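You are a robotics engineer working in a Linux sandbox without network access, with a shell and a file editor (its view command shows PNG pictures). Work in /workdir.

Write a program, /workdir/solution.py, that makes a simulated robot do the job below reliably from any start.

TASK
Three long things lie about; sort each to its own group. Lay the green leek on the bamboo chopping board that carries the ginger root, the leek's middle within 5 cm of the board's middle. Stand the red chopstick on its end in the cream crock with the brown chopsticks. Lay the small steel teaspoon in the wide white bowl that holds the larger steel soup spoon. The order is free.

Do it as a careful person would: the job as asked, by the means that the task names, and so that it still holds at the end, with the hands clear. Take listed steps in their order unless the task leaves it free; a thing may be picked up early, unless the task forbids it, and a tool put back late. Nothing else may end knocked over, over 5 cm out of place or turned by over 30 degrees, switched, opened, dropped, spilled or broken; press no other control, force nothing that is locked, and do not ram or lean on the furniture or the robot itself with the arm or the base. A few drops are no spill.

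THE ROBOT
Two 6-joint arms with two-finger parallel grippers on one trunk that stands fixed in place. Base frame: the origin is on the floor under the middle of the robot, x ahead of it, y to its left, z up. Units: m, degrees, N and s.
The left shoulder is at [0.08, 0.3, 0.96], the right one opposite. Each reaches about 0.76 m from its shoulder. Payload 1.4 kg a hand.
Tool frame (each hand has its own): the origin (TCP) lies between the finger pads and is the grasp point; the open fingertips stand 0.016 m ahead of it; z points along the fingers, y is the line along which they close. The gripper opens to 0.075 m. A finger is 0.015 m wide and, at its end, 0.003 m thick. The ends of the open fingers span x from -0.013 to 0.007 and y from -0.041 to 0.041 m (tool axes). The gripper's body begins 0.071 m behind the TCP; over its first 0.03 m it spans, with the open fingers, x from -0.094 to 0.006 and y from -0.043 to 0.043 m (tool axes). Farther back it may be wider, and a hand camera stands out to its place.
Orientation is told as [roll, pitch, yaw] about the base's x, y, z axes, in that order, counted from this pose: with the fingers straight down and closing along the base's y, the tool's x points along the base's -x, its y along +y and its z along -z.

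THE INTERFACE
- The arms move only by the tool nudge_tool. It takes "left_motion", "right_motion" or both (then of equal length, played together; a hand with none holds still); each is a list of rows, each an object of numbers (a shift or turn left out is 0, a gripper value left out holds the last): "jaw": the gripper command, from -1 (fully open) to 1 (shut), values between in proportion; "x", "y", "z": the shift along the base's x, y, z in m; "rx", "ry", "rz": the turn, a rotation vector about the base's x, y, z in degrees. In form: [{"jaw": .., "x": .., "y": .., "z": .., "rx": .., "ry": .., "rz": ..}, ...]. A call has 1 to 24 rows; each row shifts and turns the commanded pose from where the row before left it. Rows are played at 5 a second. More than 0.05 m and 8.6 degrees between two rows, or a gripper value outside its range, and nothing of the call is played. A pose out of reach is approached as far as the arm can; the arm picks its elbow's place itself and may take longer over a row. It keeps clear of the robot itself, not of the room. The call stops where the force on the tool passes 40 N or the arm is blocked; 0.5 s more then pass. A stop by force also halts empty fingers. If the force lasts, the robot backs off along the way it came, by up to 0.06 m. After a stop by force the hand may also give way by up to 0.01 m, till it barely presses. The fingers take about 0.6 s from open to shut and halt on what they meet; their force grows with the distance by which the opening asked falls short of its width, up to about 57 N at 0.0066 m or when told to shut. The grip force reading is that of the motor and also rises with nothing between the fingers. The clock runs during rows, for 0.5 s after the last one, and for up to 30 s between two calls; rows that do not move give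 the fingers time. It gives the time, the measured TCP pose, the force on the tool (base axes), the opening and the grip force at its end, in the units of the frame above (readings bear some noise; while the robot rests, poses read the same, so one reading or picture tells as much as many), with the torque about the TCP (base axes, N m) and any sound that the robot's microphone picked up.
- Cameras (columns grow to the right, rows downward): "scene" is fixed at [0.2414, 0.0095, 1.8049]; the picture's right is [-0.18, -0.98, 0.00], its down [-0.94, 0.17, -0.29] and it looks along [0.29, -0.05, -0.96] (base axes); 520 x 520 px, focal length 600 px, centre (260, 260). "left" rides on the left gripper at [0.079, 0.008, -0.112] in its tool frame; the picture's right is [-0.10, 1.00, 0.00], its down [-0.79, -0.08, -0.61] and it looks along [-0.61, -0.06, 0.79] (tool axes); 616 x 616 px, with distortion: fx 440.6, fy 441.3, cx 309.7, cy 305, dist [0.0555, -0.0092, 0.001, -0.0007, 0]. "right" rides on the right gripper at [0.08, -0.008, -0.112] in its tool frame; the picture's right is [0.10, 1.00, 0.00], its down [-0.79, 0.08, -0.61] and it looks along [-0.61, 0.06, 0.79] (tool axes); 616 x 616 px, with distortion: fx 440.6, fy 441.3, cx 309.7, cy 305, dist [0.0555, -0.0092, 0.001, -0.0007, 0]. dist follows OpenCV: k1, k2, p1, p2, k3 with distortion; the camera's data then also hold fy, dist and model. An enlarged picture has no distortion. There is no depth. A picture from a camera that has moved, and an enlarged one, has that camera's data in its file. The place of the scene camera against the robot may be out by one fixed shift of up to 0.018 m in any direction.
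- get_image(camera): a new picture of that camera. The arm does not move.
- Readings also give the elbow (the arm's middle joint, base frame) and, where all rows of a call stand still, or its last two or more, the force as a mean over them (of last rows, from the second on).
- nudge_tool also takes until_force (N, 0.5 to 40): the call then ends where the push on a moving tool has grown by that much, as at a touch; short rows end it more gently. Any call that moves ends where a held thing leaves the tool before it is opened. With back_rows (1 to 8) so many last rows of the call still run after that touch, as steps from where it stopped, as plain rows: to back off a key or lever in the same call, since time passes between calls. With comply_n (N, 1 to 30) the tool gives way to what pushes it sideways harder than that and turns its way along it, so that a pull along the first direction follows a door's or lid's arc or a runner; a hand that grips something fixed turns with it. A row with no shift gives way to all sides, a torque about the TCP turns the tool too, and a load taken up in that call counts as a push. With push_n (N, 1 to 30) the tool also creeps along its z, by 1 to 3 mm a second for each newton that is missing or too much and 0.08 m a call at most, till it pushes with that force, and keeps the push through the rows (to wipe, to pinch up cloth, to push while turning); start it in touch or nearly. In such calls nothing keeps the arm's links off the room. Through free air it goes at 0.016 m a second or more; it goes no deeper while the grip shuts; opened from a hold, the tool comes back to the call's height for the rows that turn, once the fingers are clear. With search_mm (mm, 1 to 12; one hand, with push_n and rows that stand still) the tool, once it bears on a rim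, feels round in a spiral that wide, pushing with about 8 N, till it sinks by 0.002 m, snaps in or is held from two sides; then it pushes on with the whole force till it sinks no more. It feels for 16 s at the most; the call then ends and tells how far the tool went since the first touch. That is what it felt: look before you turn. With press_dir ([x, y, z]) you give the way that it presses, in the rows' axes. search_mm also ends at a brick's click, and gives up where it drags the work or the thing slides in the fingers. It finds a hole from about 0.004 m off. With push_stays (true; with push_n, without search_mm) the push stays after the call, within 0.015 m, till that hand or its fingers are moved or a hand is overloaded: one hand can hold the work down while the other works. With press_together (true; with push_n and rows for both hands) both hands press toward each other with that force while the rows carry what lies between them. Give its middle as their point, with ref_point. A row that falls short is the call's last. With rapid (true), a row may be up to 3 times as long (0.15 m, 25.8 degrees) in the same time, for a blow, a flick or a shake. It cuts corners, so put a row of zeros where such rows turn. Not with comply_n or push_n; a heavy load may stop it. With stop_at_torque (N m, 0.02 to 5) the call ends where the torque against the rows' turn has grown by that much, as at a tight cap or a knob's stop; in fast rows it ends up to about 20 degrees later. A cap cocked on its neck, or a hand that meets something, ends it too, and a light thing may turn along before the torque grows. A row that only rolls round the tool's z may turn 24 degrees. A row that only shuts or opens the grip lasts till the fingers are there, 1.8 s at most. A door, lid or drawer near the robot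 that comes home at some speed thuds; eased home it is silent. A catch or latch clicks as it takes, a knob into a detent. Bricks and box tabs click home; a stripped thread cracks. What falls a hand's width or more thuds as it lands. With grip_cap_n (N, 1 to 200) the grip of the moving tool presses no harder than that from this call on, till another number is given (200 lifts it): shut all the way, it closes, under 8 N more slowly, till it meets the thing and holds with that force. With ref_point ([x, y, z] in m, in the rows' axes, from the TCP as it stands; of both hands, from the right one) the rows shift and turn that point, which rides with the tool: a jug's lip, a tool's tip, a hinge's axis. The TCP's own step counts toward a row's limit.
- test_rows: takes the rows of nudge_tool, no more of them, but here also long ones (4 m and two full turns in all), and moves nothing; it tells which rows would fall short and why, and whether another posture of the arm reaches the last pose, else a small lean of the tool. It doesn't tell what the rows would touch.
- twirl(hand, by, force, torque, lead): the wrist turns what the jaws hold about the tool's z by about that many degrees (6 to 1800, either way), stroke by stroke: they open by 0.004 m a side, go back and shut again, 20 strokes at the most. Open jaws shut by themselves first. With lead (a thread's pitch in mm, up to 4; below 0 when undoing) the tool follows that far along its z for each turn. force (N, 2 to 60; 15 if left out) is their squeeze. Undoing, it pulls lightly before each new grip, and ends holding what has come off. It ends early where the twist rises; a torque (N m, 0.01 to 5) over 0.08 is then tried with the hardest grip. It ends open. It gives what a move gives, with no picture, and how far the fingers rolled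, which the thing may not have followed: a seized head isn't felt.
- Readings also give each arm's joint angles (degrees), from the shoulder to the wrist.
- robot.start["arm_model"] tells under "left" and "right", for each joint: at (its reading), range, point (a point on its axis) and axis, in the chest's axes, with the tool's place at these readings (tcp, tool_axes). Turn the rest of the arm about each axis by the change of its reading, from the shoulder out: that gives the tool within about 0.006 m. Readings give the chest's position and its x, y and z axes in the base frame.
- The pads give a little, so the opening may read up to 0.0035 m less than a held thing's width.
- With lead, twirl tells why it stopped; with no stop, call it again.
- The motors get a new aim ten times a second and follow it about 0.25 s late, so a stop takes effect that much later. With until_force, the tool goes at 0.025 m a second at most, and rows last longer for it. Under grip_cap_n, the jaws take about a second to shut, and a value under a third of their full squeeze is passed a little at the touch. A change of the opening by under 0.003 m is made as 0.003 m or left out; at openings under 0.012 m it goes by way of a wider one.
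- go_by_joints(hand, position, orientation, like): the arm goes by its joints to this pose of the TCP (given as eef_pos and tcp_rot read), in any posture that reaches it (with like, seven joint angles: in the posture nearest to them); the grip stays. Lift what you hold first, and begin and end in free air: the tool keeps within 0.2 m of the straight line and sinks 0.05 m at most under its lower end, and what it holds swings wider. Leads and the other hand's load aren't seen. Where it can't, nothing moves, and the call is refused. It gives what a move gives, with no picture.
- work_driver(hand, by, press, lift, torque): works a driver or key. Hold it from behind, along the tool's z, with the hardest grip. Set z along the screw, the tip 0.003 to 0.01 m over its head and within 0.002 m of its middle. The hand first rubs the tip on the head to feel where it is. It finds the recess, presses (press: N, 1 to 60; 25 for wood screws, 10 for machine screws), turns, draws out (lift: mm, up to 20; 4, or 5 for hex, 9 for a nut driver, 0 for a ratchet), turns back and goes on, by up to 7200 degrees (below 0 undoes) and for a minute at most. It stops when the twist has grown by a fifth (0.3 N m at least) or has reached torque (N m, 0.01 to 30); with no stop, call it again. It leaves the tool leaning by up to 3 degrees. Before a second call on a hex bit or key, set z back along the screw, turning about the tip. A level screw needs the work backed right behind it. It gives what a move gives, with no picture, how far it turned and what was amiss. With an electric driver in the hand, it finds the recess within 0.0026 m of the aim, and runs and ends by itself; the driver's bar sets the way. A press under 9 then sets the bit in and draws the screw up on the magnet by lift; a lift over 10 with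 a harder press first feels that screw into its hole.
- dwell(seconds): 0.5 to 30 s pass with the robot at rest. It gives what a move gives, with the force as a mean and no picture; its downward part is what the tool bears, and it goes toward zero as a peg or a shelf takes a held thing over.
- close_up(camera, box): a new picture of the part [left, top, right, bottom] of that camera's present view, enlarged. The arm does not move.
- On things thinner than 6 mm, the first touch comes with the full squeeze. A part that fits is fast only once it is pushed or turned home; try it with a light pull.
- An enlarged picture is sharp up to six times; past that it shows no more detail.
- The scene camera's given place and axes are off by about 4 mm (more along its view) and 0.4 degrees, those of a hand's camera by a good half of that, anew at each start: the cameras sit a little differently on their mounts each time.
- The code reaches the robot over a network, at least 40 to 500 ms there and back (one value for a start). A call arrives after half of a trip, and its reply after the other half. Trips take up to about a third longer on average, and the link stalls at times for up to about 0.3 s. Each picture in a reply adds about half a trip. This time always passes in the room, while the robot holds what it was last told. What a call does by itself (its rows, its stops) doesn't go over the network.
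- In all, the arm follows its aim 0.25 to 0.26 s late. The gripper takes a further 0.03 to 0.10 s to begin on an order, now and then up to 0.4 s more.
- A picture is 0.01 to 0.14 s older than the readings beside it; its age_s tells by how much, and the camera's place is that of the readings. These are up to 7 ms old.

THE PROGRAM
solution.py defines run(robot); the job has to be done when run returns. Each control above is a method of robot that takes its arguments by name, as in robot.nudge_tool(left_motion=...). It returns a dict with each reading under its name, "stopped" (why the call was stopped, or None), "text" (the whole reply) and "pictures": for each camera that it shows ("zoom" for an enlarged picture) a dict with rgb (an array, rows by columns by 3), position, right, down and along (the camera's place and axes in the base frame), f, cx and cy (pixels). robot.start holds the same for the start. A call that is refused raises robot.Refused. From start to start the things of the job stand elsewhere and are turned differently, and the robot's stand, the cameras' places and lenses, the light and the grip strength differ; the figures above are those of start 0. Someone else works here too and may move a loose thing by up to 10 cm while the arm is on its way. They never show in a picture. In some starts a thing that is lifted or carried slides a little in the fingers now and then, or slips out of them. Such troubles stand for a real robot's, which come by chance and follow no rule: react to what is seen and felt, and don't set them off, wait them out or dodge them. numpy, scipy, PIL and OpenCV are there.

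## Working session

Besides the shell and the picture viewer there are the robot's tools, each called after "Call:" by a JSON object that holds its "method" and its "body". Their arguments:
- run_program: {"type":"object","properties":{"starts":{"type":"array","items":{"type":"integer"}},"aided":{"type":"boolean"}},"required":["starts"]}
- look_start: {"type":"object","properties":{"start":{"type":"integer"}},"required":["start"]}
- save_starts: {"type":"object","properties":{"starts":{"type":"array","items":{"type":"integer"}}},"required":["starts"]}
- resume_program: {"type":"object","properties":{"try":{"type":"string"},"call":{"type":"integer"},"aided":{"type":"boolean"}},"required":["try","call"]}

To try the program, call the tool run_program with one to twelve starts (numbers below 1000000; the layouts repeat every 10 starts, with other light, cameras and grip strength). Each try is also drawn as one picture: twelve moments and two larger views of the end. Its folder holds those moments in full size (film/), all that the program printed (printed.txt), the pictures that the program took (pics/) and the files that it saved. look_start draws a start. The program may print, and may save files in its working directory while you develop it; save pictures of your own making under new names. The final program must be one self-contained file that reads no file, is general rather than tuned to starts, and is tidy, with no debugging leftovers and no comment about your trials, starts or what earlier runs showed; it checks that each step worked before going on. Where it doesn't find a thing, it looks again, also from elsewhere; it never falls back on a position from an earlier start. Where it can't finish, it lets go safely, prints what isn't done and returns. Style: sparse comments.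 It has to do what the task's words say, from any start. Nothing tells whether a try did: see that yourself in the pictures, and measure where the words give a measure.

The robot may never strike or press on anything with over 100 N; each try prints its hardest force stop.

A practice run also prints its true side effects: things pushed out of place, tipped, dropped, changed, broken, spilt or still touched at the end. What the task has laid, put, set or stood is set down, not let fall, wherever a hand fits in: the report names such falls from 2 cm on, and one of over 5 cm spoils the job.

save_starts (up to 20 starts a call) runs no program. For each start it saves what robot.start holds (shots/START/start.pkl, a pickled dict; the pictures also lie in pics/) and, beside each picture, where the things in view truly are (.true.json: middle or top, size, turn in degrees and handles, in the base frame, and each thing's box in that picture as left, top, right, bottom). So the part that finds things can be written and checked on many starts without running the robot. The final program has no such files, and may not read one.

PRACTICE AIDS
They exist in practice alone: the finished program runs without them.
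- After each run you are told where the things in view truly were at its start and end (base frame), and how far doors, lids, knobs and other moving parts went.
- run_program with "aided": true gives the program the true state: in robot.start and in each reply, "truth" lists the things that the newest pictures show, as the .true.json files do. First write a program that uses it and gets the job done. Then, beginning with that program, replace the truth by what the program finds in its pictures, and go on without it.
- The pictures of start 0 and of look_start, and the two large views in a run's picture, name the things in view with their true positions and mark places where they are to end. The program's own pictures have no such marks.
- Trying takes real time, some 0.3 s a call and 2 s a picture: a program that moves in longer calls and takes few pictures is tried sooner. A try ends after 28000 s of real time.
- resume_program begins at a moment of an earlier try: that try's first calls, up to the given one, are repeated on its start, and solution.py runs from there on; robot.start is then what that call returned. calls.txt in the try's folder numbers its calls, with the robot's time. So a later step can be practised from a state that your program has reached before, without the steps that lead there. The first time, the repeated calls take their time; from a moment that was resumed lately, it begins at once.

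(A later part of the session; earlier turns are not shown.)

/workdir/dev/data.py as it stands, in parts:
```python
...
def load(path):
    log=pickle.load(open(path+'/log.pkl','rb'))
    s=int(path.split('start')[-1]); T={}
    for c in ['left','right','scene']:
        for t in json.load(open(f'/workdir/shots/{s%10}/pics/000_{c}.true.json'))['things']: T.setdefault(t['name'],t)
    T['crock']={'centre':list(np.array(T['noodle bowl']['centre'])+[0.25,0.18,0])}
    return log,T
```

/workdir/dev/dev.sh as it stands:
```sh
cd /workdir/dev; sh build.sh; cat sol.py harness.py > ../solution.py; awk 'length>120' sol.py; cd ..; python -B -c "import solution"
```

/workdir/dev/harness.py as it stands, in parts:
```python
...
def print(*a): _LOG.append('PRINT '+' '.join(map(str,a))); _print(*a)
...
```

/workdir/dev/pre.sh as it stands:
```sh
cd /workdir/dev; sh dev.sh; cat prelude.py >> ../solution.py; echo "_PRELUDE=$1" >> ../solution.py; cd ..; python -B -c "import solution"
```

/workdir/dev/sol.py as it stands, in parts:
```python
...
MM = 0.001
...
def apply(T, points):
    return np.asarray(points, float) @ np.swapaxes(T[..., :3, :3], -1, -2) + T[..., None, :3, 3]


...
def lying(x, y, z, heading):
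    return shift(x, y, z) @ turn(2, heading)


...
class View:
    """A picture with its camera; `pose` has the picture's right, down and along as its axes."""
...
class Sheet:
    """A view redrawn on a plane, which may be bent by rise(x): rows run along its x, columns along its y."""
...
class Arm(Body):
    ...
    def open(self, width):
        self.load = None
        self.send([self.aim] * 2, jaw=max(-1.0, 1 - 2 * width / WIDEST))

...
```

```bash
cd /workdir/dev; time timeout 550 python tkin.py "[('T',s,-1) for s in range(10)]" 2>&1 | tail -40; cat prelude.py; cat harness.py
```

```text
T 0 -1 (6 153) h-154 x0.48  gap19  poonR al-6 gap27 h28 t12 l-9 | tickR al-33 gap23 h-2 t16 l8 | tickR al78 gap24 h-1 t8 l8 | leekL al0 gap-0 h91 t0 l-15
T 1 -1 (-23 166) h8 x0.40  gap18  poonR al-24 gap26 h8 t12 l0 | tickL al4 gap20 h0 t16 l-0 | tickL al78 gap20 h0 t8 l0 | leekL al0 gap-0 h91 t0 l-5
T 2 -1 (-7 147) h16 x0.47  gap18  poonR al-25 gap15 h18 t12 l-9 | tickR al-7 gap21 h-4 t24 l9 | tickR al63 gap22 h-1 t8 l8 | leekL al0 gap-0 h90 t0 l-15
T 3 -1 (-40 151) h21 x0.44  gap16  poonR al-25 gap27 h23 t12 l-9 | tickL al-60 gap22 h0 t16 l-0 | tickL al78 gap19 h1 t8 l-8 | leekL al0 gap-0 h91 t0 l-15
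T 4 -1 (-66 148) h12 x0.35  gap18  poonR al-22 gap28 h12 t0 l-9 | tickR al33 gap14 h-2 t16 l8 | tickR al78 gap12 h-0 t8 l0 | leekL al12 gap4 h91 t-20 l5
T 5 -1 (-20 141) h-176 x0.40  gap19  poonR al-19 gap14 h6 t12 l-9 | tickR al-5 gap22 h-2 t16 l8 | tickR al65 gap23 h1 t0 l8 | leekL al0 gap0 h91 t0 l-5
T 6 -1 (-58 166) h-9 x0.36  gap19  poonR al-24 gap24 h-9 t12 l0 | tickR al-5 gap22 h-2 t16 l8 | tickR al65 gap22 h0 t-0 l8 | leekL al0 gap-0 h90 t0 l-5
T 7 -1 (-22 126) h180 x0.41  gap19  poonR al-19 gap13 h4 t11 l-18 | tickR al-5 gap23 h-2 t16 l8 | tickR al65 gap24 h1 t0 l8 | leekL al0 gap-0 h91 t0 l-10
T 8 -1 (-79 144) h163 x0.33  gap19  poonR al-8 gap28 h163 t-0 l9 | tickR al-5 gap22 h-2 t16 l8 | tickL al78 gap18 h0 t8 l0 | leekL al0 gap-0 h91 t0 l-5
T 9 -1 (6 139) h-5 x0.49  gap18  poonR al-25 gap14 h-3 t12 l-9 | tickR al-7 gap23 h-3 t24 l9 | tickR al63 gap24 h-1 t8 l8 | leekL al-2 gap-0 h88 t-10 l-15
10 cases

# ======== development prelude: leaves a thing in an awkward place, then the job runs
_job_run=_run
def _run(robot):
    global Job
    j=Job(robot); j.survey(); j.get_bearings()
    rng=np.random.default_rng(int(1e7*abs(robot.start['pictures']['scene']['position'][0])))
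    _PRELUDE(j,rng); j.park(); _LOG.append('PRELUDE OVER')
    j.doubted={}; cls=Job; Job=lambda robot: j
    _job_run(robot)
def _move(j,rng,kind,accept):
    base=j.at[kind]; room=j.room(j.arms[0],kind)
    for _ in range(4000):
        r,a,t=rng.uniform(0.04,0.1),rng.uniform(0,6.283),rng.uniform(-0.25,0.25)
        P=shift(r*math.cos(a),r*math.sin(a))@base@turn(2,t)
        if not accept(P) or room.gap(P[None],thing_balls(kind))[0]<0.006 or j.supported([P[:3,3]])[0]<0.04: continue
        j.drawing_goals=lambda k,w:[P]
        try: j.plan_drawing(kind,None)
        except Trouble: continue
        _print('prelude: %s to'%kind.name,_dth(P),'from the bowl',np.round((P[:2,3]-j.at[BOWL][:2,3])*1e3))
        try: j.draw(kind,None)
        except Trouble as e: _print('prelude:',e); j.put_back()
        break
    del j.drawing_goals
def _spoon(j,rng): _move(j,rng,TEASPOON,lambda P: norm(P[:2,3]-j.at[BOWL][:2,3])<0.1)
def _stick(j,rng): _move(j,rng,CHOPSTICK,lambda P: True)
def _both(j,rng):
    _stick(j,rng); j.put_back(); j.survey(); _move(j,rng,LEEK,lambda P: True); j.put_back()
def _behind(j,rng):
    arm,g=choose(j.plan_leek([0]),''); x=j.at[BOARD][0,3]+0.1145+0.0125-j.at[LEEK][0,3]
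    j.pick(arm,LEEK,g); P=arm.pose; y=rng.uniform(-0.04,0.0)
    try:
        arm.line(shift(x*0.5,y,0.001)@P,0.008,free=False); arm.line(shift(x+0.004,y,-0.006)@P,0.006,free=False); arm.open(0.045)
    except Trouble as e: _print('prelude',e)
    arm.way_back=backed(arm.pose,0.06)
    old=j.undone; j.undone=lambda: {w:t for w,t in old().items() if 'leek' in w}
def _behind2(j,rng):
    arm,g=choose(j.plan_leek([0]),''); x=j.at[BOARD][0,3]+0.1145+0.0125-j.at[LEEK][0,3]
    P=j.at[LEEK]; G=lying(j.at[BOARD][0,3]+0.129,P[1,3]-0.02,P[2,3],heading_of(j.at[BOARD])+(math.pi if math.cos(heading_of(P)-heading_of(j.at[BOARD]))<0 else 0)-0.015)
    j.pick(arm,LEEK,g)
    try:
        arm.line(shift(z=0.002)@G@inverse(arm.hold),0.008,free=False); arm.line(shift(x=0.002,z=-0.008)@G@inverse(arm.hold),0.006,free=False); arm.open(0.045)
    except Trouble as e: _print('prelude',e)
    arm.way_back=backed(arm.pose,0.06)
    old=j.undone; j.undone=lambda: {w:t for w,t in old().items() if 'leek' in w}
    pl=j.plan_leek; n=[0]
    def plan(al):
        n[0]+=1
        return pl([a for a in al if abs(a)>0.1] or [9]) if n[0]<3 else pl(al)
    j.plan_leek=plan
def _leans(j,rng):
    base=HANDLING[TEASPOON]; res=[]
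    combos=list(itertools.product((-0.058,-0.035,-0.008),((8,24),(8,32),(30,18)),(0.024,0.015)))
    for i in rng.permutation(len(combos)):
        al,(t,l),op=combos[i]; HANDLING[TEASPOON]=base._replace(opening=op)
        G,awk=grips(TEASPOON,[al],[0,180],[t],[-l,l]); best=None
        for arm in j.arms:
            m=j.rate_grips(arm,TEASPOON,j.at[TEASPOON]@G)
            if np.isfinite(m).any() and (best is None or m.max()>best[0]+0.01): best=(m.max(),arm,G[m.argmax()])
        if best is None: continue
        _,arm,g=best; o=j.other(arm); P=j.at[TEASPOON]
        if norm(o.pose[:3,3]-o.home[:3,3])>0.05: j.park()
        try:
            j.pick(arm,TEASPOON,g); w=arm.width; j.at[TEASPOON]=P; arm.open(op)
        except Moved: w=-1e-3
        except Trouble: w=0
        res.append((al,t,l,op,w)); arm.withdraw()
        Q,sc=TEASPOON.fit(arm.look(j.ground),j.at[TEASPOON]); j.at[TEASPOON]=Q
        if sc<0.5 or w<=0: j.survey()
        if TEASPOON not in j.at: break
    _print(' | '.join('%.0f t%d l%d o%.0f: %.1f'%(a*1e3,t,l,o*1e3,w*1e3) for a,t,l,o,w in sorted(res)))
    j.undone=lambda:{}
def _deep(j,rng):
    _move(j,rng,TEASPOON,lambda P: norm(P[:2,3]-j.at[BOWL][:2,3])<0.088)
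    old=j.undone; j.undone=lambda: {w:t for w,t in old().items() if 'teaspoon' in w}


# ======== development harness
import pickle as _pk, time as _tm, traceback as _tb
_LOG=[]; _VIEWS=[]; _LAST={}
def _desc(T):
    e=Rotation.from_matrix((T@DOWN)[:3,:3]).as_euler('ZYX',degrees=True); return '(%.1f %.1f %.1f) h%.0f t%.0f l%.0f'%(*(T[:3,3]*1e3),e[0],-e[1],e[2])
def _dth(T):
    e=Rotation.from_matrix(T[:3,:3]).as_euler('ZYX',degrees=True); return '(%.1f %.1f %.1f) h%.1f p%.1f r%.0f'%(*(T[:3,3]*1e3),*e)
class _Rob:
    def __init__(s,r): s._r=r; s.start=r.start; s.Refused=r.Refused; s.n=0
    def __getattr__(s,name):
        def f(**k):
            s.n+=1; r=getattr(s._r,name)(**k)
            if name=='nudge_tool':
                h='left' if 'left_motion' in k else 'right'; rows=k[h+'_motion']
                d=np.sum([[w.get(a,0) for a in 'xyz'] for w in rows],0)*1e3
                extra=[l for l in r['text'].split('\n') if not l.startswith(('time','left_','right_','chest','stops so')) and 'joints allow' not in l]
                _LOG.append('  #%d t%.0f %s n%d d(%.0f %.0f %.0f)%s -> (%.1f %.1f %.1f) F%s w%.1f g%.0f %s'%(s.n,r['time'],h[0],len(rows),*d,' jaw%.2f'%rows[0]['jaw'] if 'jaw' in rows[0] else '',*(np.array(r[h+'_eef_pos'])*1e3),np.round(r[h+'_wrist_force']).astype(int).tolist(),r[h+'_grip_width']*1e3,r[h+'_gripper_force'],'!! '+' | '.join(extra) if extra else ''))
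            elif name=='get_image':
                tr=[]
                for t in r.get('truth',[]):
                    if t['name'] in('leek','teaspoon','bamboo chopstick','noodle bowl','soup spoon','bamboo chopping board','ginger root','crock','small rice bowl') and 'centre' in t and t.get('tilt')!=78:
                        x='%s %s y%s t%s'%(t['name'][-9:],[round(v*1e3) for v in t['centre']],t.get('yaw'),t.get('tilt'))
                        if _LAST.get(t['name'])!=x: tr.append(x)
                        _LAST[t['name']]=x
                _LOG.append('  #%d pic %s %s'%(s.n,k['camera'],'TRUE '+'; '.join(tr) if tr else ''))
            return r
        return f
def _wrap(cls,name,after=None):
    old=getattr(cls,name)
    def new(self,*a,**k):
        if after is None: _LOG.append('%s %s'%(name,' '.join(getattr(x,'side',None) or getattr(x,'name','') for x in a if not isinstance(x,np.ndarray))))
        r=old(self,*a,**k)
        if after: after(self,r,*a,**k)
        return r
    setattr(cls,name,new)
def _fit(self,r,view,plane,size=None):
    _LOG.append('    fit %s%s %.2f%s %s'%(self.name,'' if size else ' near',r[1],'' if r[1]>self.enough else ' FAIL',_dth(r[0]) if size and self is not CHOPSTICK_END else 'd'+_dth(inverse(plane)@r[0])))
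def _pack(v): return dict(rgb=np.clip(v.rgb,0,255).astype(np.uint8),pose=v.pose,K=v.K,dist=v.dist,open=v.open)
def _look(self,v,ground):
    _LOG.append('    look %s fixes%d %s%s'%(self.side,len(self.fixes),_desc(self.pose),' load '+_dth(self.pose@self.hold) if self.load else ''))
    _VIEWS.append((self.robot.n,self.side,_pack(v),self.pose,self.load and self.load.name,self.hold,self.width))
def _glance(self,v):
    for a in self.arms:
        if a.load: _LOG.append('    load '+_dth(a.pose@a.hold))
    _VIEWS.append((self.robot.n,'glance',_pack(v),{getattr(k,'name',k):p for k,p in self.at.items()}))
def _note(self,r,v):
    if v.rgb.shape[0]>1000 and len([x for x in _VIEWS if x[1]=='scene'])<1:
        _VIEWS.append((self.robot.n,'scene',_pack(v),{getattr(k,'name',k):p for k,p in self.at.items()}))
    _LOG.append('    in_bowl %s'%self.in_bowl)
def _pick(self,r,arm,kind,grip): _LOG.append('    hold %s'%_dth(DOWN@arm.hold))
def _line(self,r,goal,*a,**k): _LOG[-1]+=' miss(%.1f %.1f %.1f)'%tuple((self.pose[:3,3]-goal[:3,3])*1e3)
def _down(self,r,arm,tool,**k): _LOG.append('    released at %s'%_dth(arm.pose@arm.hold))
_wrap(Kind,'fit',_fit); _wrap(Arm,'look',_look); _wrap(Job,'note',_note); _wrap(Job,'pick',_pick); _wrap(Job,'glance',_glance); _wrap(Arm,'line',_line); _wrap(Arm,'travel',_line); _wrap(Job,'set_down',_down)
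for _n in('survey','pick','lift','set_down','lay_in_bowl','stand_in_crock','lay_on_board','sort_teaspoon','sort_chopstick','draw','need','sort_leek','post_watcher'): _wrap(Job,_n)
_run=run; _print=print
def print(*a): _LOG.append('PRINT '+' '.join(map(str,a))); _print(*a)
def run(robot):
    try: _run(_Rob(robot))
    except Exception: _LOG.append(_tb.format_exc()); _print(_tb.format_exc()[-400:])
    open('log.txt','w').write('\n'.join(_LOG)+'\n'); _pk.dump(_VIEWS,open('views.pkl','wb'))
real	0m32.585s
user	1m1.344s
sys	0m1.515s
```

```bash
cd /workdir/dev; sh pre.sh _deep; tail -3 ../solution.py
```

```text
    _move(j,rng,TEASPOON,lambda P: norm(P[:2,3]-j.at[BOWL][:2,3])<0.088)
    old=j.undone; j.undone=lambda: {w:t for w,t in old().items() if 'teaspoon' in w}
_PRELUDE=_deep
```

Call:
{"method": "run_program", "body": {"starts": [27,28,29,33,34,36], "aided": true}}

```text
start 27: the program ran to its end; ended at 320 s after 129 calls; force stops 0; side effects: none; picture: runs/019_start27/film.png
truly, at the start (base frame, m): leek middle [0.561, 0.086, 0.829], turned -90.0 degrees; bamboo chopping board middle [0.454, 0.145, 0.809], turned -90.0 degrees; bamboo chopstick middle [0.495, -0.06, 0.803], turned 0.0 degrees; crock top [0.67, -0.09, 0.81], turned -90.0 degrees; teaspoon middle [0.401, -0.146, 0.807], turned 180.0 degrees; noodle bowl middle [0.42, -0.27, 0.842], turned -90.0 degrees; ginger root middle [0.37, 0.27, 0.829], turned -90.0 degrees; soup spoon middle [0.396, -0.273, 0.889], turned -91.0 degrees; small rice bowl middle [0.627, 0.201, 0.828], turned -110.0 degrees; piece of raw pork middle [0.631, 0.202, 0.824]; lettuce leaf middle [0.53, 0.483, 0.714], turned 138.0 degrees; top drawer middle [0.518, -0.322, 0.678], slid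 to 0.0 (shut 0.0, open 0.475); lettuce leaf middle [0.541, 0.492, 0.684], turned -43.0 degrees; lettuce leaf middle [0.564, 0.517, 0.714], turned -43.0 degrees; lettuce leaf middle [0.604, 0.48, 0.698], turned 47.0 degrees; yellow draining basket middle [0.565, 0.517, 0.689], turned -43.0 degrees
truly, at the end (base frame, m): leek middle [0.561, 0.086, 0.829], turned -90.0 degrees; bamboo chopping board middle [0.454, 0.145, 0.809], turned -90.0 degrees; bamboo chopstick middle [0.495, -0.06, 0.803], turned 0.0 degrees; crock top [0.67, -0.09, 0.81], turned -90.0 degrees; teaspoon middle [0.432, -0.299, 0.847], turned 107.0 degrees; noodle bowl middle [0.42, -0.273, 0.842], turned -90.0 degrees; soup spoon middle [0.397, -0.276, 0.888], turned -91.0 degrees; ginger root middle [0.37, 0.27, 0.829], turned -90.0 degrees; garlic bulb middle [0.585, -0.585, 0.826], turned -70.0 degrees; lettuce leaf middle [0.53, 0.483, 0.714], turned 138.0 degrees; tomato middle [0.602, -0.512, 0.826]
truly, parts that move: top drawer slides from 0 (shut) to 475 (open) mm: 0 at the start, 0 to 0 on the way, 0 at the end; kitchen scale tare button slides from 0 (shut) to 2 (open) mm: -0 at the start, -0 to -0 on the way, -0 at the end; salt jar lid turns from 0 (shut) to 85 (open) degrees: -0 at the start, -0 to -0 on the way, -0 at the end
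prelude: teaspoon to (436.7 -197.6 807.0) h-177.0 p0.0 r0 from the bowl [ 7. 78.]
the teaspoon is not where it was

start 28: the program ran to its end; ended at 434 s after 176 calls; force stops 0; side effects: none; picture: runs/019_start28/film.png
truly, at the start (base frame, m): leek middle [0.561, 0.186, 0.829], turned -90.0 degrees; bamboo chopping board middle [0.454, 0.245, 0.809], turned -90.0 degrees; bamboo chopstick middle [0.495, 0.04, 0.803], turned 0.0 degrees; crock top [0.67, 0.01, 0.81], turned -90.0 degrees; teaspoon middle [0.342, -0.027, 0.807], turned 163.0 degrees; noodle bowl middle [0.42, -0.17, 0.842], turned -90.0 degrees; ginger root middle [0.37, 0.37, 0.829], turned -90.0 degrees; soup spoon middle [0.396, -0.173, 0.889], turned -91.0 degrees; small rice bowl middle [0.627, 0.301, 0.828], turned -110.0 degrees; piece of raw pork middle [0.631, 0.302, 0.824]; tomato middle [0.606, -0.313, 0.826]; top drawer middle [0.518, -0.222, 0.678], slid to 0.0 (shut 0.0, open 0.475); kitchen scale tare button middle [0.628, -0.236, 0.819], slid to -0.0 (shut 0.0, open 0.002); lettuce leaf middle [0.53, 0.583, 0.714], turned 138.0 degrees; large soup bowl middle [0.759, 0.226, 0.855], turned 60.0 degrees; white china plate middle [0.762, 0.226, 0.823], turned -86.0 degrees
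truly, at the end (base frame, m): leek middle [0.561, 0.186, 0.829], turned -90.0 degrees; bamboo chopping board middle [0.454, 0.245, 0.809], turned -90.0 degrees; bamboo chopstick middle [0.495, 0.04, 0.803], turned 0.0 degrees; crock top [0.67, 0.01, 0.81], turned -90.0 degrees; teaspoon middle [0.432, -0.204, 0.847], turned 117.0 degrees; noodle bowl middle [0.422, -0.177, 0.842], turned -84.0 degrees; ginger root middle [0.37, 0.37, 0.829], turned -90.0 degrees; soup spoon middle [0.4, -0.182, 0.888], turned -86.0 degrees; garlic bulb middle [0.585, -0.485, 0.826], turned -70.0 degrees; lettuce leaf middle [0.53, 0.583, 0.714], turned 138.0 degrees; tomato middle [0.602, -0.412, 0.826]; lettuce leaf middle [0.525, 0.653, 0.698], turned 47.0 degrees; lettuce leaf middle [0.541, 0.592, 0.684], turned -43.0 degrees; lettuce leaf middle [0.564, 0.617, 0.714], turned -43.0 degrees
truly, parts that move: top drawer slides from 0 (shut) to 475 (open) mm: 0 at the start, 0 to 0 on the way, 0 at the end; kitchen scale tare button slides from 0 (shut) to 2 (open) mm: -0 at the start, -0 to -0 on the way, -0 at the end; second drawer slides from 0 (shut) to 475 (open) mm: 0 at the start, 0 to 0 on the way, 0 at the end
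prelude: teaspoon to (363.8 -94.8 807.0) h162.0 p0.0 r0 from the bowl [-51.  69.]
the teaspoon is not where it was
the fingers missed the teaspoon
the fingers missed the teaspoon

start 29: the program ran to its end; ended at 296 s after 112 calls; force stops 0; side effects: none; picture: runs/019_start29/film.png
truly, at the start (base frame, m): leek middle [0.611, 0.136, 0.829], turned -90.0 degrees; bamboo chopping board middle [0.504, 0.195, 0.809], turned -90.0 degrees; bamboo chopstick middle [0.545, -0.01, 0.803], turned 0.0 degrees; crock top [0.72, -0.04, 0.81], turned -90.0 degrees; teaspoon middle [0.476, -0.082, 0.807], turned -6.0 degrees; noodle bowl middle [0.47, -0.22, 0.842], turned -90.0 degrees; ginger root middle [0.42, 0.32, 0.829], turned -90.0 degrees; soup spoon middle [0.446, -0.223, 0.889], turned -91.0 degrees; scrap of leek skin middle [0.34, 0.173, 0.801], turned -85.0 degrees; small rice bowl middle [0.677, 0.251, 0.828], turned -110.0 degrees; piece of raw pork middle [0.681, 0.252, 0.824]; top drawer middle [0.568, -0.272, 0.678], slid to 0.0 (shut 0.0, open 0.475); lettuce leaf middle [0.58, 0.533, 0.714], turned 138.0 degrees; tomato middle [0.656, -0.363, 0.826]; lettuce leaf middle [0.591, 0.542, 0.684], turned -43.0 degrees; kitchen scale tare button middle [0.678, -0.286, 0.819], slid to -0.0 (shut 0.0, open 0.002)
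truly, at the end (base frame, m): leek middle [0.611, 0.136, 0.829], turned -90.0 degrees; bamboo chopping board middle [0.504, 0.195, 0.809], turned -90.0 degrees; bamboo chopstick middle [0.545, -0.01, 0.803], turned 0.0 degrees; crock top [0.72, -0.04, 0.81], turned -90.0 degrees; teaspoon middle [0.486, -0.244, 0.847], turned 133.0 degrees; noodle bowl middle [0.47, -0.22, 0.842], turned -90.0 degrees; ginger root middle [0.42, 0.32, 0.829], turned -90.0 degrees; soup spoon middle [0.446, -0.223, 0.889], turned -91.0 degrees; garlic bulb middle [0.635, -0.535, 0.826], turned -70.0 degrees
truly, parts that move: top drawer slides from 0 (shut) to 475 (open) mm: 0 at the start, 0 to 0 on the way, 0 at the end; kitchen scale tare button slides from 0 (shut) to 2 (open) mm: -0 at the start, -0 to -0 on the way, -0 at the end; salt jar lid turns from 0 (shut) to 85 (open) degrees: -0 at the start, -0 to -0 on the way, -0 at the end; oil jug lid turns from 0 (shut) to 85 (open) degrees: -0 at the start, -0 to -0 on the way, -0 at the end
prelude: teaspoon to (447.2 -141.3 807.0) h0.4 p0.0 r0 from the bowl [-15.  83.]

start 33: the program ran to its end; ended at 272 s after 113 calls; force stops 0; side effects: none; picture: runs/019_start33/film.png
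truly, at the start (base frame, m): leek middle [0.611, 0.186, 0.829], turned -90.0 degrees; bamboo chopping board middle [0.504, 0.245, 0.809], turned -90.0 degrees; bamboo chopstick middle [0.545, 0.04, 0.803], turned 0.0 degrees; crock top [0.72, 0.01, 0.81], turned -90.0 degrees; teaspoon middle [0.431, -0.021, 0.807], turned 23.0 degrees; noodle bowl middle [0.47, -0.17, 0.842], turned -90.0 degrees; ginger root middle [0.42, 0.37, 0.829], turned -90.0 degrees; scrap of leek skin middle [0.34, 0.223, 0.801], turned -85.0 degrees; soup spoon middle [0.446, -0.173, 0.889], turned -91.0 degrees; small rice bowl middle [0.677, 0.301, 0.828], turned -110.0 degrees; piece of raw pork middle [0.681, 0.302, 0.824]; top drawer middle [0.568, -0.222, 0.678], slid to 0.0 (shut 0.0, open 0.475); tomato middle [0.656, -0.313, 0.826]; tomato middle [0.652, -0.412, 0.826]; lettuce leaf middle [0.58, 0.583, 0.714], turned 138.0 degrees; garlic bulb middle [0.635, -0.485, 0.826], turned -70.0 degrees
truly, at the end (base frame, m): leek middle [0.611, 0.186, 0.829], turned -90.0 degrees; bamboo chopping board middle [0.504, 0.245, 0.809], turned -90.0 degrees; bamboo chopstick middle [0.545, 0.04, 0.803], turned 0.0 degrees; crock top [0.72, 0.01, 0.81], turned -90.0 degrees; teaspoon middle [0.492, -0.194, 0.847], turned 128.0 degrees; noodle bowl middle [0.473, -0.173, 0.842], turned -91.0 degrees; ginger root middle [0.42, 0.37, 0.829], turned -90.0 degrees; soup spoon middle [0.451, -0.176, 0.888], turned -92.0 degrees; garlic bulb middle [0.635, -0.485, 0.826], turned -70.0 degrees; lettuce leaf middle [0.58, 0.583, 0.714], turned 138.0 degrees
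truly, parts that move: top drawer slides from 0 (shut) to 475 (open) mm: 0 at the start, 0 to 0 on the way, 0 at the end; kitchen scale tare button slides from 0 (shut) to 2 (open) mm: -0 at the start, -0 to -0 on the way, -0 at the end; second drawer slides from 0 (shut) to 475 (open) mm: 0 at the start, 0 to 0 on the way, 0 at the end
prelude: teaspoon to (419.8 -119.0 807.0) h13.9 p0.0 r0 from the bowl [-39.  59.]

start 34: the program ran to its end; ended at 188 s after 62 calls; force stops 0; side effects: none; picture: runs/019_start34/film.png
truly, at the start (base frame, m): leek middle [0.524, 0.078, 0.829], turned -91.0 degrees; bamboo chopping board middle [0.418, 0.139, 0.809], turned -91.0 degrees; bamboo chopstick middle [0.495, -0.06, 0.803], turned 0.0 degrees; crock top [0.67, -0.09, 0.81], turned -90.0 degrees; teaspoon middle [0.354, -0.123, 0.807], turned 12.0 degrees; noodle bowl middle [0.42, -0.27, 0.842], turned -90.0 degrees; ginger root middle [0.337, 0.265, 0.829], turned -91.0 degrees; soup spoon middle [0.396, -0.273, 0.889], turned -91.0 degrees; small rice bowl middle [0.627, 0.201, 0.828], turned -110.0 degrees; piece of raw pork middle [0.631, 0.202, 0.824]; lettuce leaf middle [0.53, 0.483, 0.714], turned 138.0 degrees; top drawer middle [0.518, -0.322, 0.678], slid to 0.0 (shut 0.0, open 0.475); lettuce leaf middle [0.541, 0.492, 0.684], turned -43.0 degrees; lettuce leaf middle [0.564, 0.517, 0.714], turned -43.0 degrees; yellow draining basket middle [0.565, 0.517, 0.689], turned -43.0 degrees; lettuce leaf middle [0.525, 0.553, 0.698], turned 47.0 degrees
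truly, at the end (base frame, m): leek middle [0.524, 0.078, 0.829], turned -91.0 degrees; bamboo chopping board middle [0.418, 0.139, 0.809], turned -91.0 degrees; bamboo chopstick middle [0.495, -0.06, 0.803], turned 0.0 degrees; crock top [0.67, -0.09, 0.81], turned -90.0 degrees; teaspoon middle [0.424, -0.299, 0.847], turned 85.0 degrees; noodle bowl middle [0.42, -0.27, 0.842], turned -90.0 degrees; soup spoon middle [0.396, -0.273, 0.889], turned -91.0 degrees; ginger root middle [0.337, 0.265, 0.829], turned -91.0 degrees; garlic bulb middle [0.585, -0.585, 0.826], turned -70.0 degrees; tomato middle [0.602, -0.512, 0.826]; tomato middle [0.606, -0.413, 0.826]
truly, parts that move: top drawer slides from 0 (shut) to 475 (open) mm: 0 at the start, 0 to 0 on the way, 0 at the end; kitchen scale tare button slides from 0 (shut) to 2 (open) mm: -0 at the start, -0 to -0 on the way, -0 at the end

start 36: the program ran to its end; ended at 169 s after 65 calls; force stops 0; side effects: none; picture: runs/019_start36/film.png
truly, at the start (base frame, m): leek middle [0.561, 0.136, 0.829], turned -90.0 degrees; bamboo chopping board middle [0.454, 0.195, 0.809], turned -90.0 degrees; bamboo chopstick middle [0.495, -0.01, 0.803], turned 0.0 degrees; crock top [0.67, -0.04, 0.81], turned -90.0 degrees; teaspoon middle [0.36, -0.056, 0.807], turned -10.0 degrees; noodle bowl middle [0.42, -0.22, 0.842], turned -90.0 degrees; ginger root middle [0.37, 0.32, 0.829], turned -90.0 degrees; soup spoon middle [0.396, -0.223, 0.889], turned -91.0 degrees; small rice bowl middle [0.627, 0.251, 0.828], turned -110.0 degrees; piece of raw pork middle [0.631, 0.252, 0.824]; top drawer middle [0.518, -0.272, 0.678], slid to 0.0 (shut 0.0, open 0.475); tomato middle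 [0.606, -0.363, 0.826]; lettuce leaf middle [0.53, 0.533, 0.714], turned 138.0 degrees; kitchen scale tare button middle [0.628, -0.286, 0.819], slid to -0.0 (shut 0.0, open 0.002); tomato middle [0.602, -0.462, 0.826]; lettuce leaf middle [0.541, 0.542, 0.684], turned -43.0 degrees
truly, at the end (base frame, m): leek middle [0.561, 0.136, 0.829], turned -90.0 degrees; bamboo chopping board middle [0.454, 0.195, 0.809], turned -90.0 degrees; bamboo chopstick middle [0.495, -0.01, 0.803], turned 0.0 degrees; crock top [0.67, -0.04, 0.81], turned -90.0 degrees; teaspoon middle [0.424, -0.192, 0.847], turned -92.0 degrees; noodle bowl middle [0.42, -0.22, 0.842], turned -90.0 degrees; ginger root middle [0.37, 0.32, 0.829], turned -90.0 degrees; soup spoon middle [0.396, -0.223, 0.889], turned -91.0 degrees; garlic bulb middle [0.585, -0.535, 0.826], turned -70.0 degrees; lettuce leaf middle [0.53, 0.533, 0.714], turned 138.0 degrees; tomato middle [0.602, -0.462, 0.826]; lettuce leaf middle [0.564, 0.567, 0.714], turned -43.0 degrees; lettuce leaf middle [0.541, 0.542, 0.684], turned -43.0 degrees
truly, parts that move: top drawer slides from 0 (shut) to 475 (open) mm: 0 at the start, 0 to 0 on the way, 0 at the end; kitchen scale tare button slides from 0 (shut) to 2 (open) mm: -0 at the start, -0 to -0 on the way, -0 at the end
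```

```bash
cd /workdir/dev; for s in 27 28 33; do echo == $s; sed -n '/PRELUDE OVER/,$p' ../runs/019_start$s/log.txt | grep -E "PRINT|^pick|^draw|hold|teaspoon|TRUE|jaw1" | grep -v "^sort\|^need" | cut -c1-190; done | head -120
```

```text
== 27
  #42 pic scene TRUE teaspoon [427, -185, 807] y168.0 t5; odle bowl [420, -273, 842] y-90.0 t0; oup spoon [397, -276, 888] y-91.0 t18
    fit teaspoon 0.80 (435.7 -185.4 807.0) h172.3 p0.0 r0
    fit teaspoon near 0.82 d(-1.0 0.3 0.0) h-0.2 p0.0 r0
draw teaspoon 
pick left teaspoon
    fit teaspoon near 0.75 d(0.1 3.8 0.0) h-3.9 p0.0 r0
    fit teaspoon near 0.69 d(-1.9 -0.3 0.0) h-0.2 p0.0 r0
  #62 t168 l n4 d(0 0 0) jaw1.00 -> (426.2 -187.4 823.0) F[-4, 3, 2] w1.9 g31 
  #63 pic left TRUE teaspoon [427, -188, 809] y154.0 t46
    hold (-3.8 0.0 -8.2) h180.0 p-16.3 r0
  #71 pic scene TRUE teaspoon [433, -119, 807] y156.0 t13
    fit teaspoon 0.76 (440.9 -123.6 807.0) h156.5 p0.0 r0
    fit teaspoon near 0.77 d(-0.8 0.0 0.0) h-0.2 p0.0 r0
pick right teaspoon
    fit teaspoon near 0.84 d(1.2 0.6 0.0) h2.7 p0.0 r0
  #86 pic right TRUE teaspoon [384, -131, 807] y159.0 t3
    fit teaspoon near 0.14 FAIL d(4.9 -6.6 0.0) h3.5 p0.0 r0
PRINT the teaspoon is not where it was
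    fit teaspoon 0.75 (393.4 -136.3 807.0) h158.8 p0.0 r0
    fit teaspoon near 0.76 d(-0.8 -0.8 0.0) h0.8 p0.0 r0
pick right teaspoon
    fit teaspoon near 0.81 d(1.9 0.1 0.0) h-0.6 p0.0 r0
    fit teaspoon near 0.76 d(0.9 -0.2 0.0) h-0.1 p0.0 r0
  #110 t289 r n4 d(0 0 0) jaw1.00 -> (402.1 -128.3 818.1) F[1, 1, 2] w1.9 g31 
  #111 pic right TRUE teaspoon [386, -125, 810] y147.0 t69
    hold (-22.9 0.0 -5.3) h180.0 p-12.5 r0
  #114 pic right TRUE teaspoon [444, -275, 948] y90.0 t89
  #120 pic scene TRUE teaspoon [432, -299, 847] y107.0 t37
== 28
  #42 pic scene TRUE teaspoon [367, -98, 807] y162.0 t18; odle bowl [422, -177, 842] y-84.0 t0; oup spoon [400, -182, 888] y-86.0 t20
    fit teaspoon 0.50 (272.4 -43.7 807.0) h-37.1 p0.0 r0
    fit teaspoon near 0.48 FAIL d(1.0 0.0 0.0) h-0.2 p0.0 r0
pick right teaspoon
    fit teaspoon near 0.35 FAIL d(6.0 4.2 0.0) h-0.3 p0.0 r0
PRINT the teaspoon is not where it was
    fit teaspoon 0.50 (273.0 -44.0 807.0) h-37.0 p0.0 r0
    fit teaspoon near 0.50 FAIL d(0.3 0.3 0.0) h-1.0 p0.0 r0
pick right teaspoon
    fit teaspoon near 0.34 FAIL d(6.0 3.8 0.0) h0.0 p0.0 r0
    fit teaspoon near 0.35 FAIL d(2.7 3.0 0.0) h-3.7 p0.0 r0
  #74 t185 r n4 d(0 0 0) jaw1.00 -> (267.1 -38.7 815.6) F[0, -1, 1] w0.0 g15 
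PRINT the fingers missed the teaspoon
    fit teaspoon 0.52 (272.7 -43.7 807.0) h-37.2 p0.0 r0
    fit teaspoon near 0.51 d(0.5 0.0 0.0) h-0.2 p0.0 r0
pick right teaspoon
    fit teaspoon near 0.33 FAIL d(5.9 3.8 0.0) h1.1 p0.0 r0
    fit teaspoon near 0.36 FAIL d(2.6 2.8 0.0) h-3.9 p0.0 r0
  #95 t236 r n4 d(0 0 0) jaw1.00 -> (266.2 -39.5 813.3) F[0, -1, 2] w0.0 g13 
PRINT the fingers missed the teaspoon
    fit teaspoon 0.49 FAIL (273.0 -44.0 807.0) h-37.0 p0.0 r0
    fit teaspoon 0.49 FAIL (359.2 -88.6 807.0) h162.4 p0.0 r0
    fit teaspoon 0.79 (360.7 -89.4 807.0) h161.8 p0.0 r0
    fit teaspoon near 0.80 d(1.5 -0.1 0.0) h-0.9 p0.0 r0
draw teaspoon 
pick right teaspoon
    fit teaspoon near 0.68 d(-1.2 -0.7 0.0) h-0.9 p0.0 r0
    fit teaspoon near 0.74 d(4.3 0.2 0.0) h-0.6 p0.0 r0
  #129 t339 r n4 d(0 0 0) jaw1.00 -> (354.8 -86.9 817.0) F[-2, -1, 5] w5.1 g32 
  #130 pic right TRUE teaspoon [368, -94, 807] y159.0 t14
    hold (-8.3 0.0 -13.5) h0.0 p-8.9 r0
  #138 pic scene TRUE teaspoon [349, -30, 807] y160.0 t18
    fit teaspoon 0.61 (340.9 -20.0 807.0) h158.9 p0.0 r0
    fit teaspoon near 0.62 d(-1.0 0.1 0.0) h0.5 p0.0 r0
pick right teaspoon
    fit teaspoon near 0.69 d(-0.3 0.2 0.0) h0.2 p0.0 r0
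    fit teaspoon near 0.79 d(0.1 0.3 0.0) h0.3 p0.0 r0
  #156 t404 r n4 d(0 0 0) jaw1.00 -> (353.8 -25.6 817.9) F[0, 0, 5] w5.5 g31 
  #157 pic right TRUE teaspoon [350, -28, 807] y162.0 t18
    hold (8.3 0.0 -9.6) h0.0 p-0.5 r0
  #160 pic right TRUE teaspoon [451, -165, 945] y103.0 t18
  #167 pic scene TRUE teaspoon [432, -204, 847] y117.0 t37
== 33
  #42 pic scene TRUE teaspoon [430, -112, 807] y13.0 t0; odle bowl [471, -171, 842] y-88.0 t0; oup spoon [449, -176, 888] y-89.0 t18
    fit teaspoon 0.48 FAIL (439.6 484.9 807.0) h-83.5 p0.0 r0
    fit teaspoon 0.58 (419.0 -118.3 807.0) h8.5 p0.0 r0
    fit teaspoon near 0.62 d(-0.5 -0.0 0.0) h4.6 p0.0 r0
draw teaspoon 
pick left teaspoon
    fit teaspoon near 0.58 d(0.2 0.1 0.0) h0.7 p0.0 r0
    fit teaspoon near 0.72 d(0.8 0.0 0.0) h0.1 p0.0 r0
  #67 t182 l n4 d(0 0 0) jaw1.00 -> (413.9 -119.5 834.4) F[-1, 2, 3] w2.1 g29 
  #68 pic left TRUE teaspoon [430, -117, 809] y28.0 t40; odle bowl [473, -173, 842] y-91.0 t0; oup spoon [451, -176, 888] y-92.0 t20
    hold (1.0 0.0 -9.0) h0.0 p8.7 r0
  #75 pic scene TRUE teaspoon [353, -64, 804] y30.0 t18
    fit teaspoon 0.76 (341.3 -69.8 807.0) h28.1 p0.0 r0
    fit teaspoon near 0.77 d(0.3 0.1 0.0) h0.4 p0.0 r0
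pick right teaspoon
    fit teaspoon near 0.73 d(1.6 -0.2 0.0) h-0.0 p0.0 r0
    fit teaspoon near 0.76 d(4.3 -0.6 0.0) h-0.7 p0.0 r0
  #92 t240 r n4 d(0 0 0) jaw1.00 -> (334.8 -76.0 815.1) F[-1, 0, 3] w2.1 g31 
  #93 pic right TRUE teaspoon [350, -60, 810] y40.0 t81
    hold (22.2 0.0 -13.1) h0.0 p12.0 r0
  #96 pic right TRUE teaspoon [502, -169, 947] y113.0 t76
  #104 pic scene TRUE teaspoon [492, -194, 847] y128.0 t35
```

```bash
cd /workdir/dev; cat > tghost.py <<'E'
import pickle,sys,numpy as np,cv2
import sol
from sol import *
V=pickle.load(open('../runs/019_start28/views.pkl','rb'))
def mk(d):
    v=View.__new__(View); v.rgb=d['rgb'].astype(np.float32); v.pose=d['pose']; v.K=d['K']; v.dist=d['dist']; v.open=d['open']; return v
print([(x[0],x[1]) for x in V])
out=[]
for x in V:
    if x[1]=='scene' or x[0] in range(50,76):
        v=mk(x[2]); s=Sheet(v,lying(0.32,-0.06,0.807,0),(0.26,0.26),0.5*MM)
        im=np.clip(s.rgb,0,255).astype(np.uint8).copy(); im[~s.seen]//=3
        P=lying(0.2724,-0.0437,0.807,np.radians(-37.1))
        for p in apply(P,[(-0.07,0,0),(0.07,0,0),(0.05,0.014,0),(0.05,-0.014,0)]):
            cv2.circle(im,(int((p[1]+0.06)/0.0005+260),int((p[0]-0.32)/0.0005+260)),3,(255,0,0),-1)
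        out.append(im)
cv2.imwrite('/tmp/g.png',np.hstack(out[:3])[...,::-1])
E
python tghost.py
```

```text
[(14, 'scene'), (16, 'left'), (18, 'left'), (21, 'right'), (23, 'right'), (28, 'right'), (30, 'right'), (34, 'right'), (54, 'right'), (69, 'right'), (71, 'right'), (90, 'right'), (92, 'right'), (112, 'left'), (118, 'left'), (124, 'right'), (126, 'right'), (130, 'right'), (151, 'right'), (153, 'right'), (157, 'right'), (160, 'right')]
```

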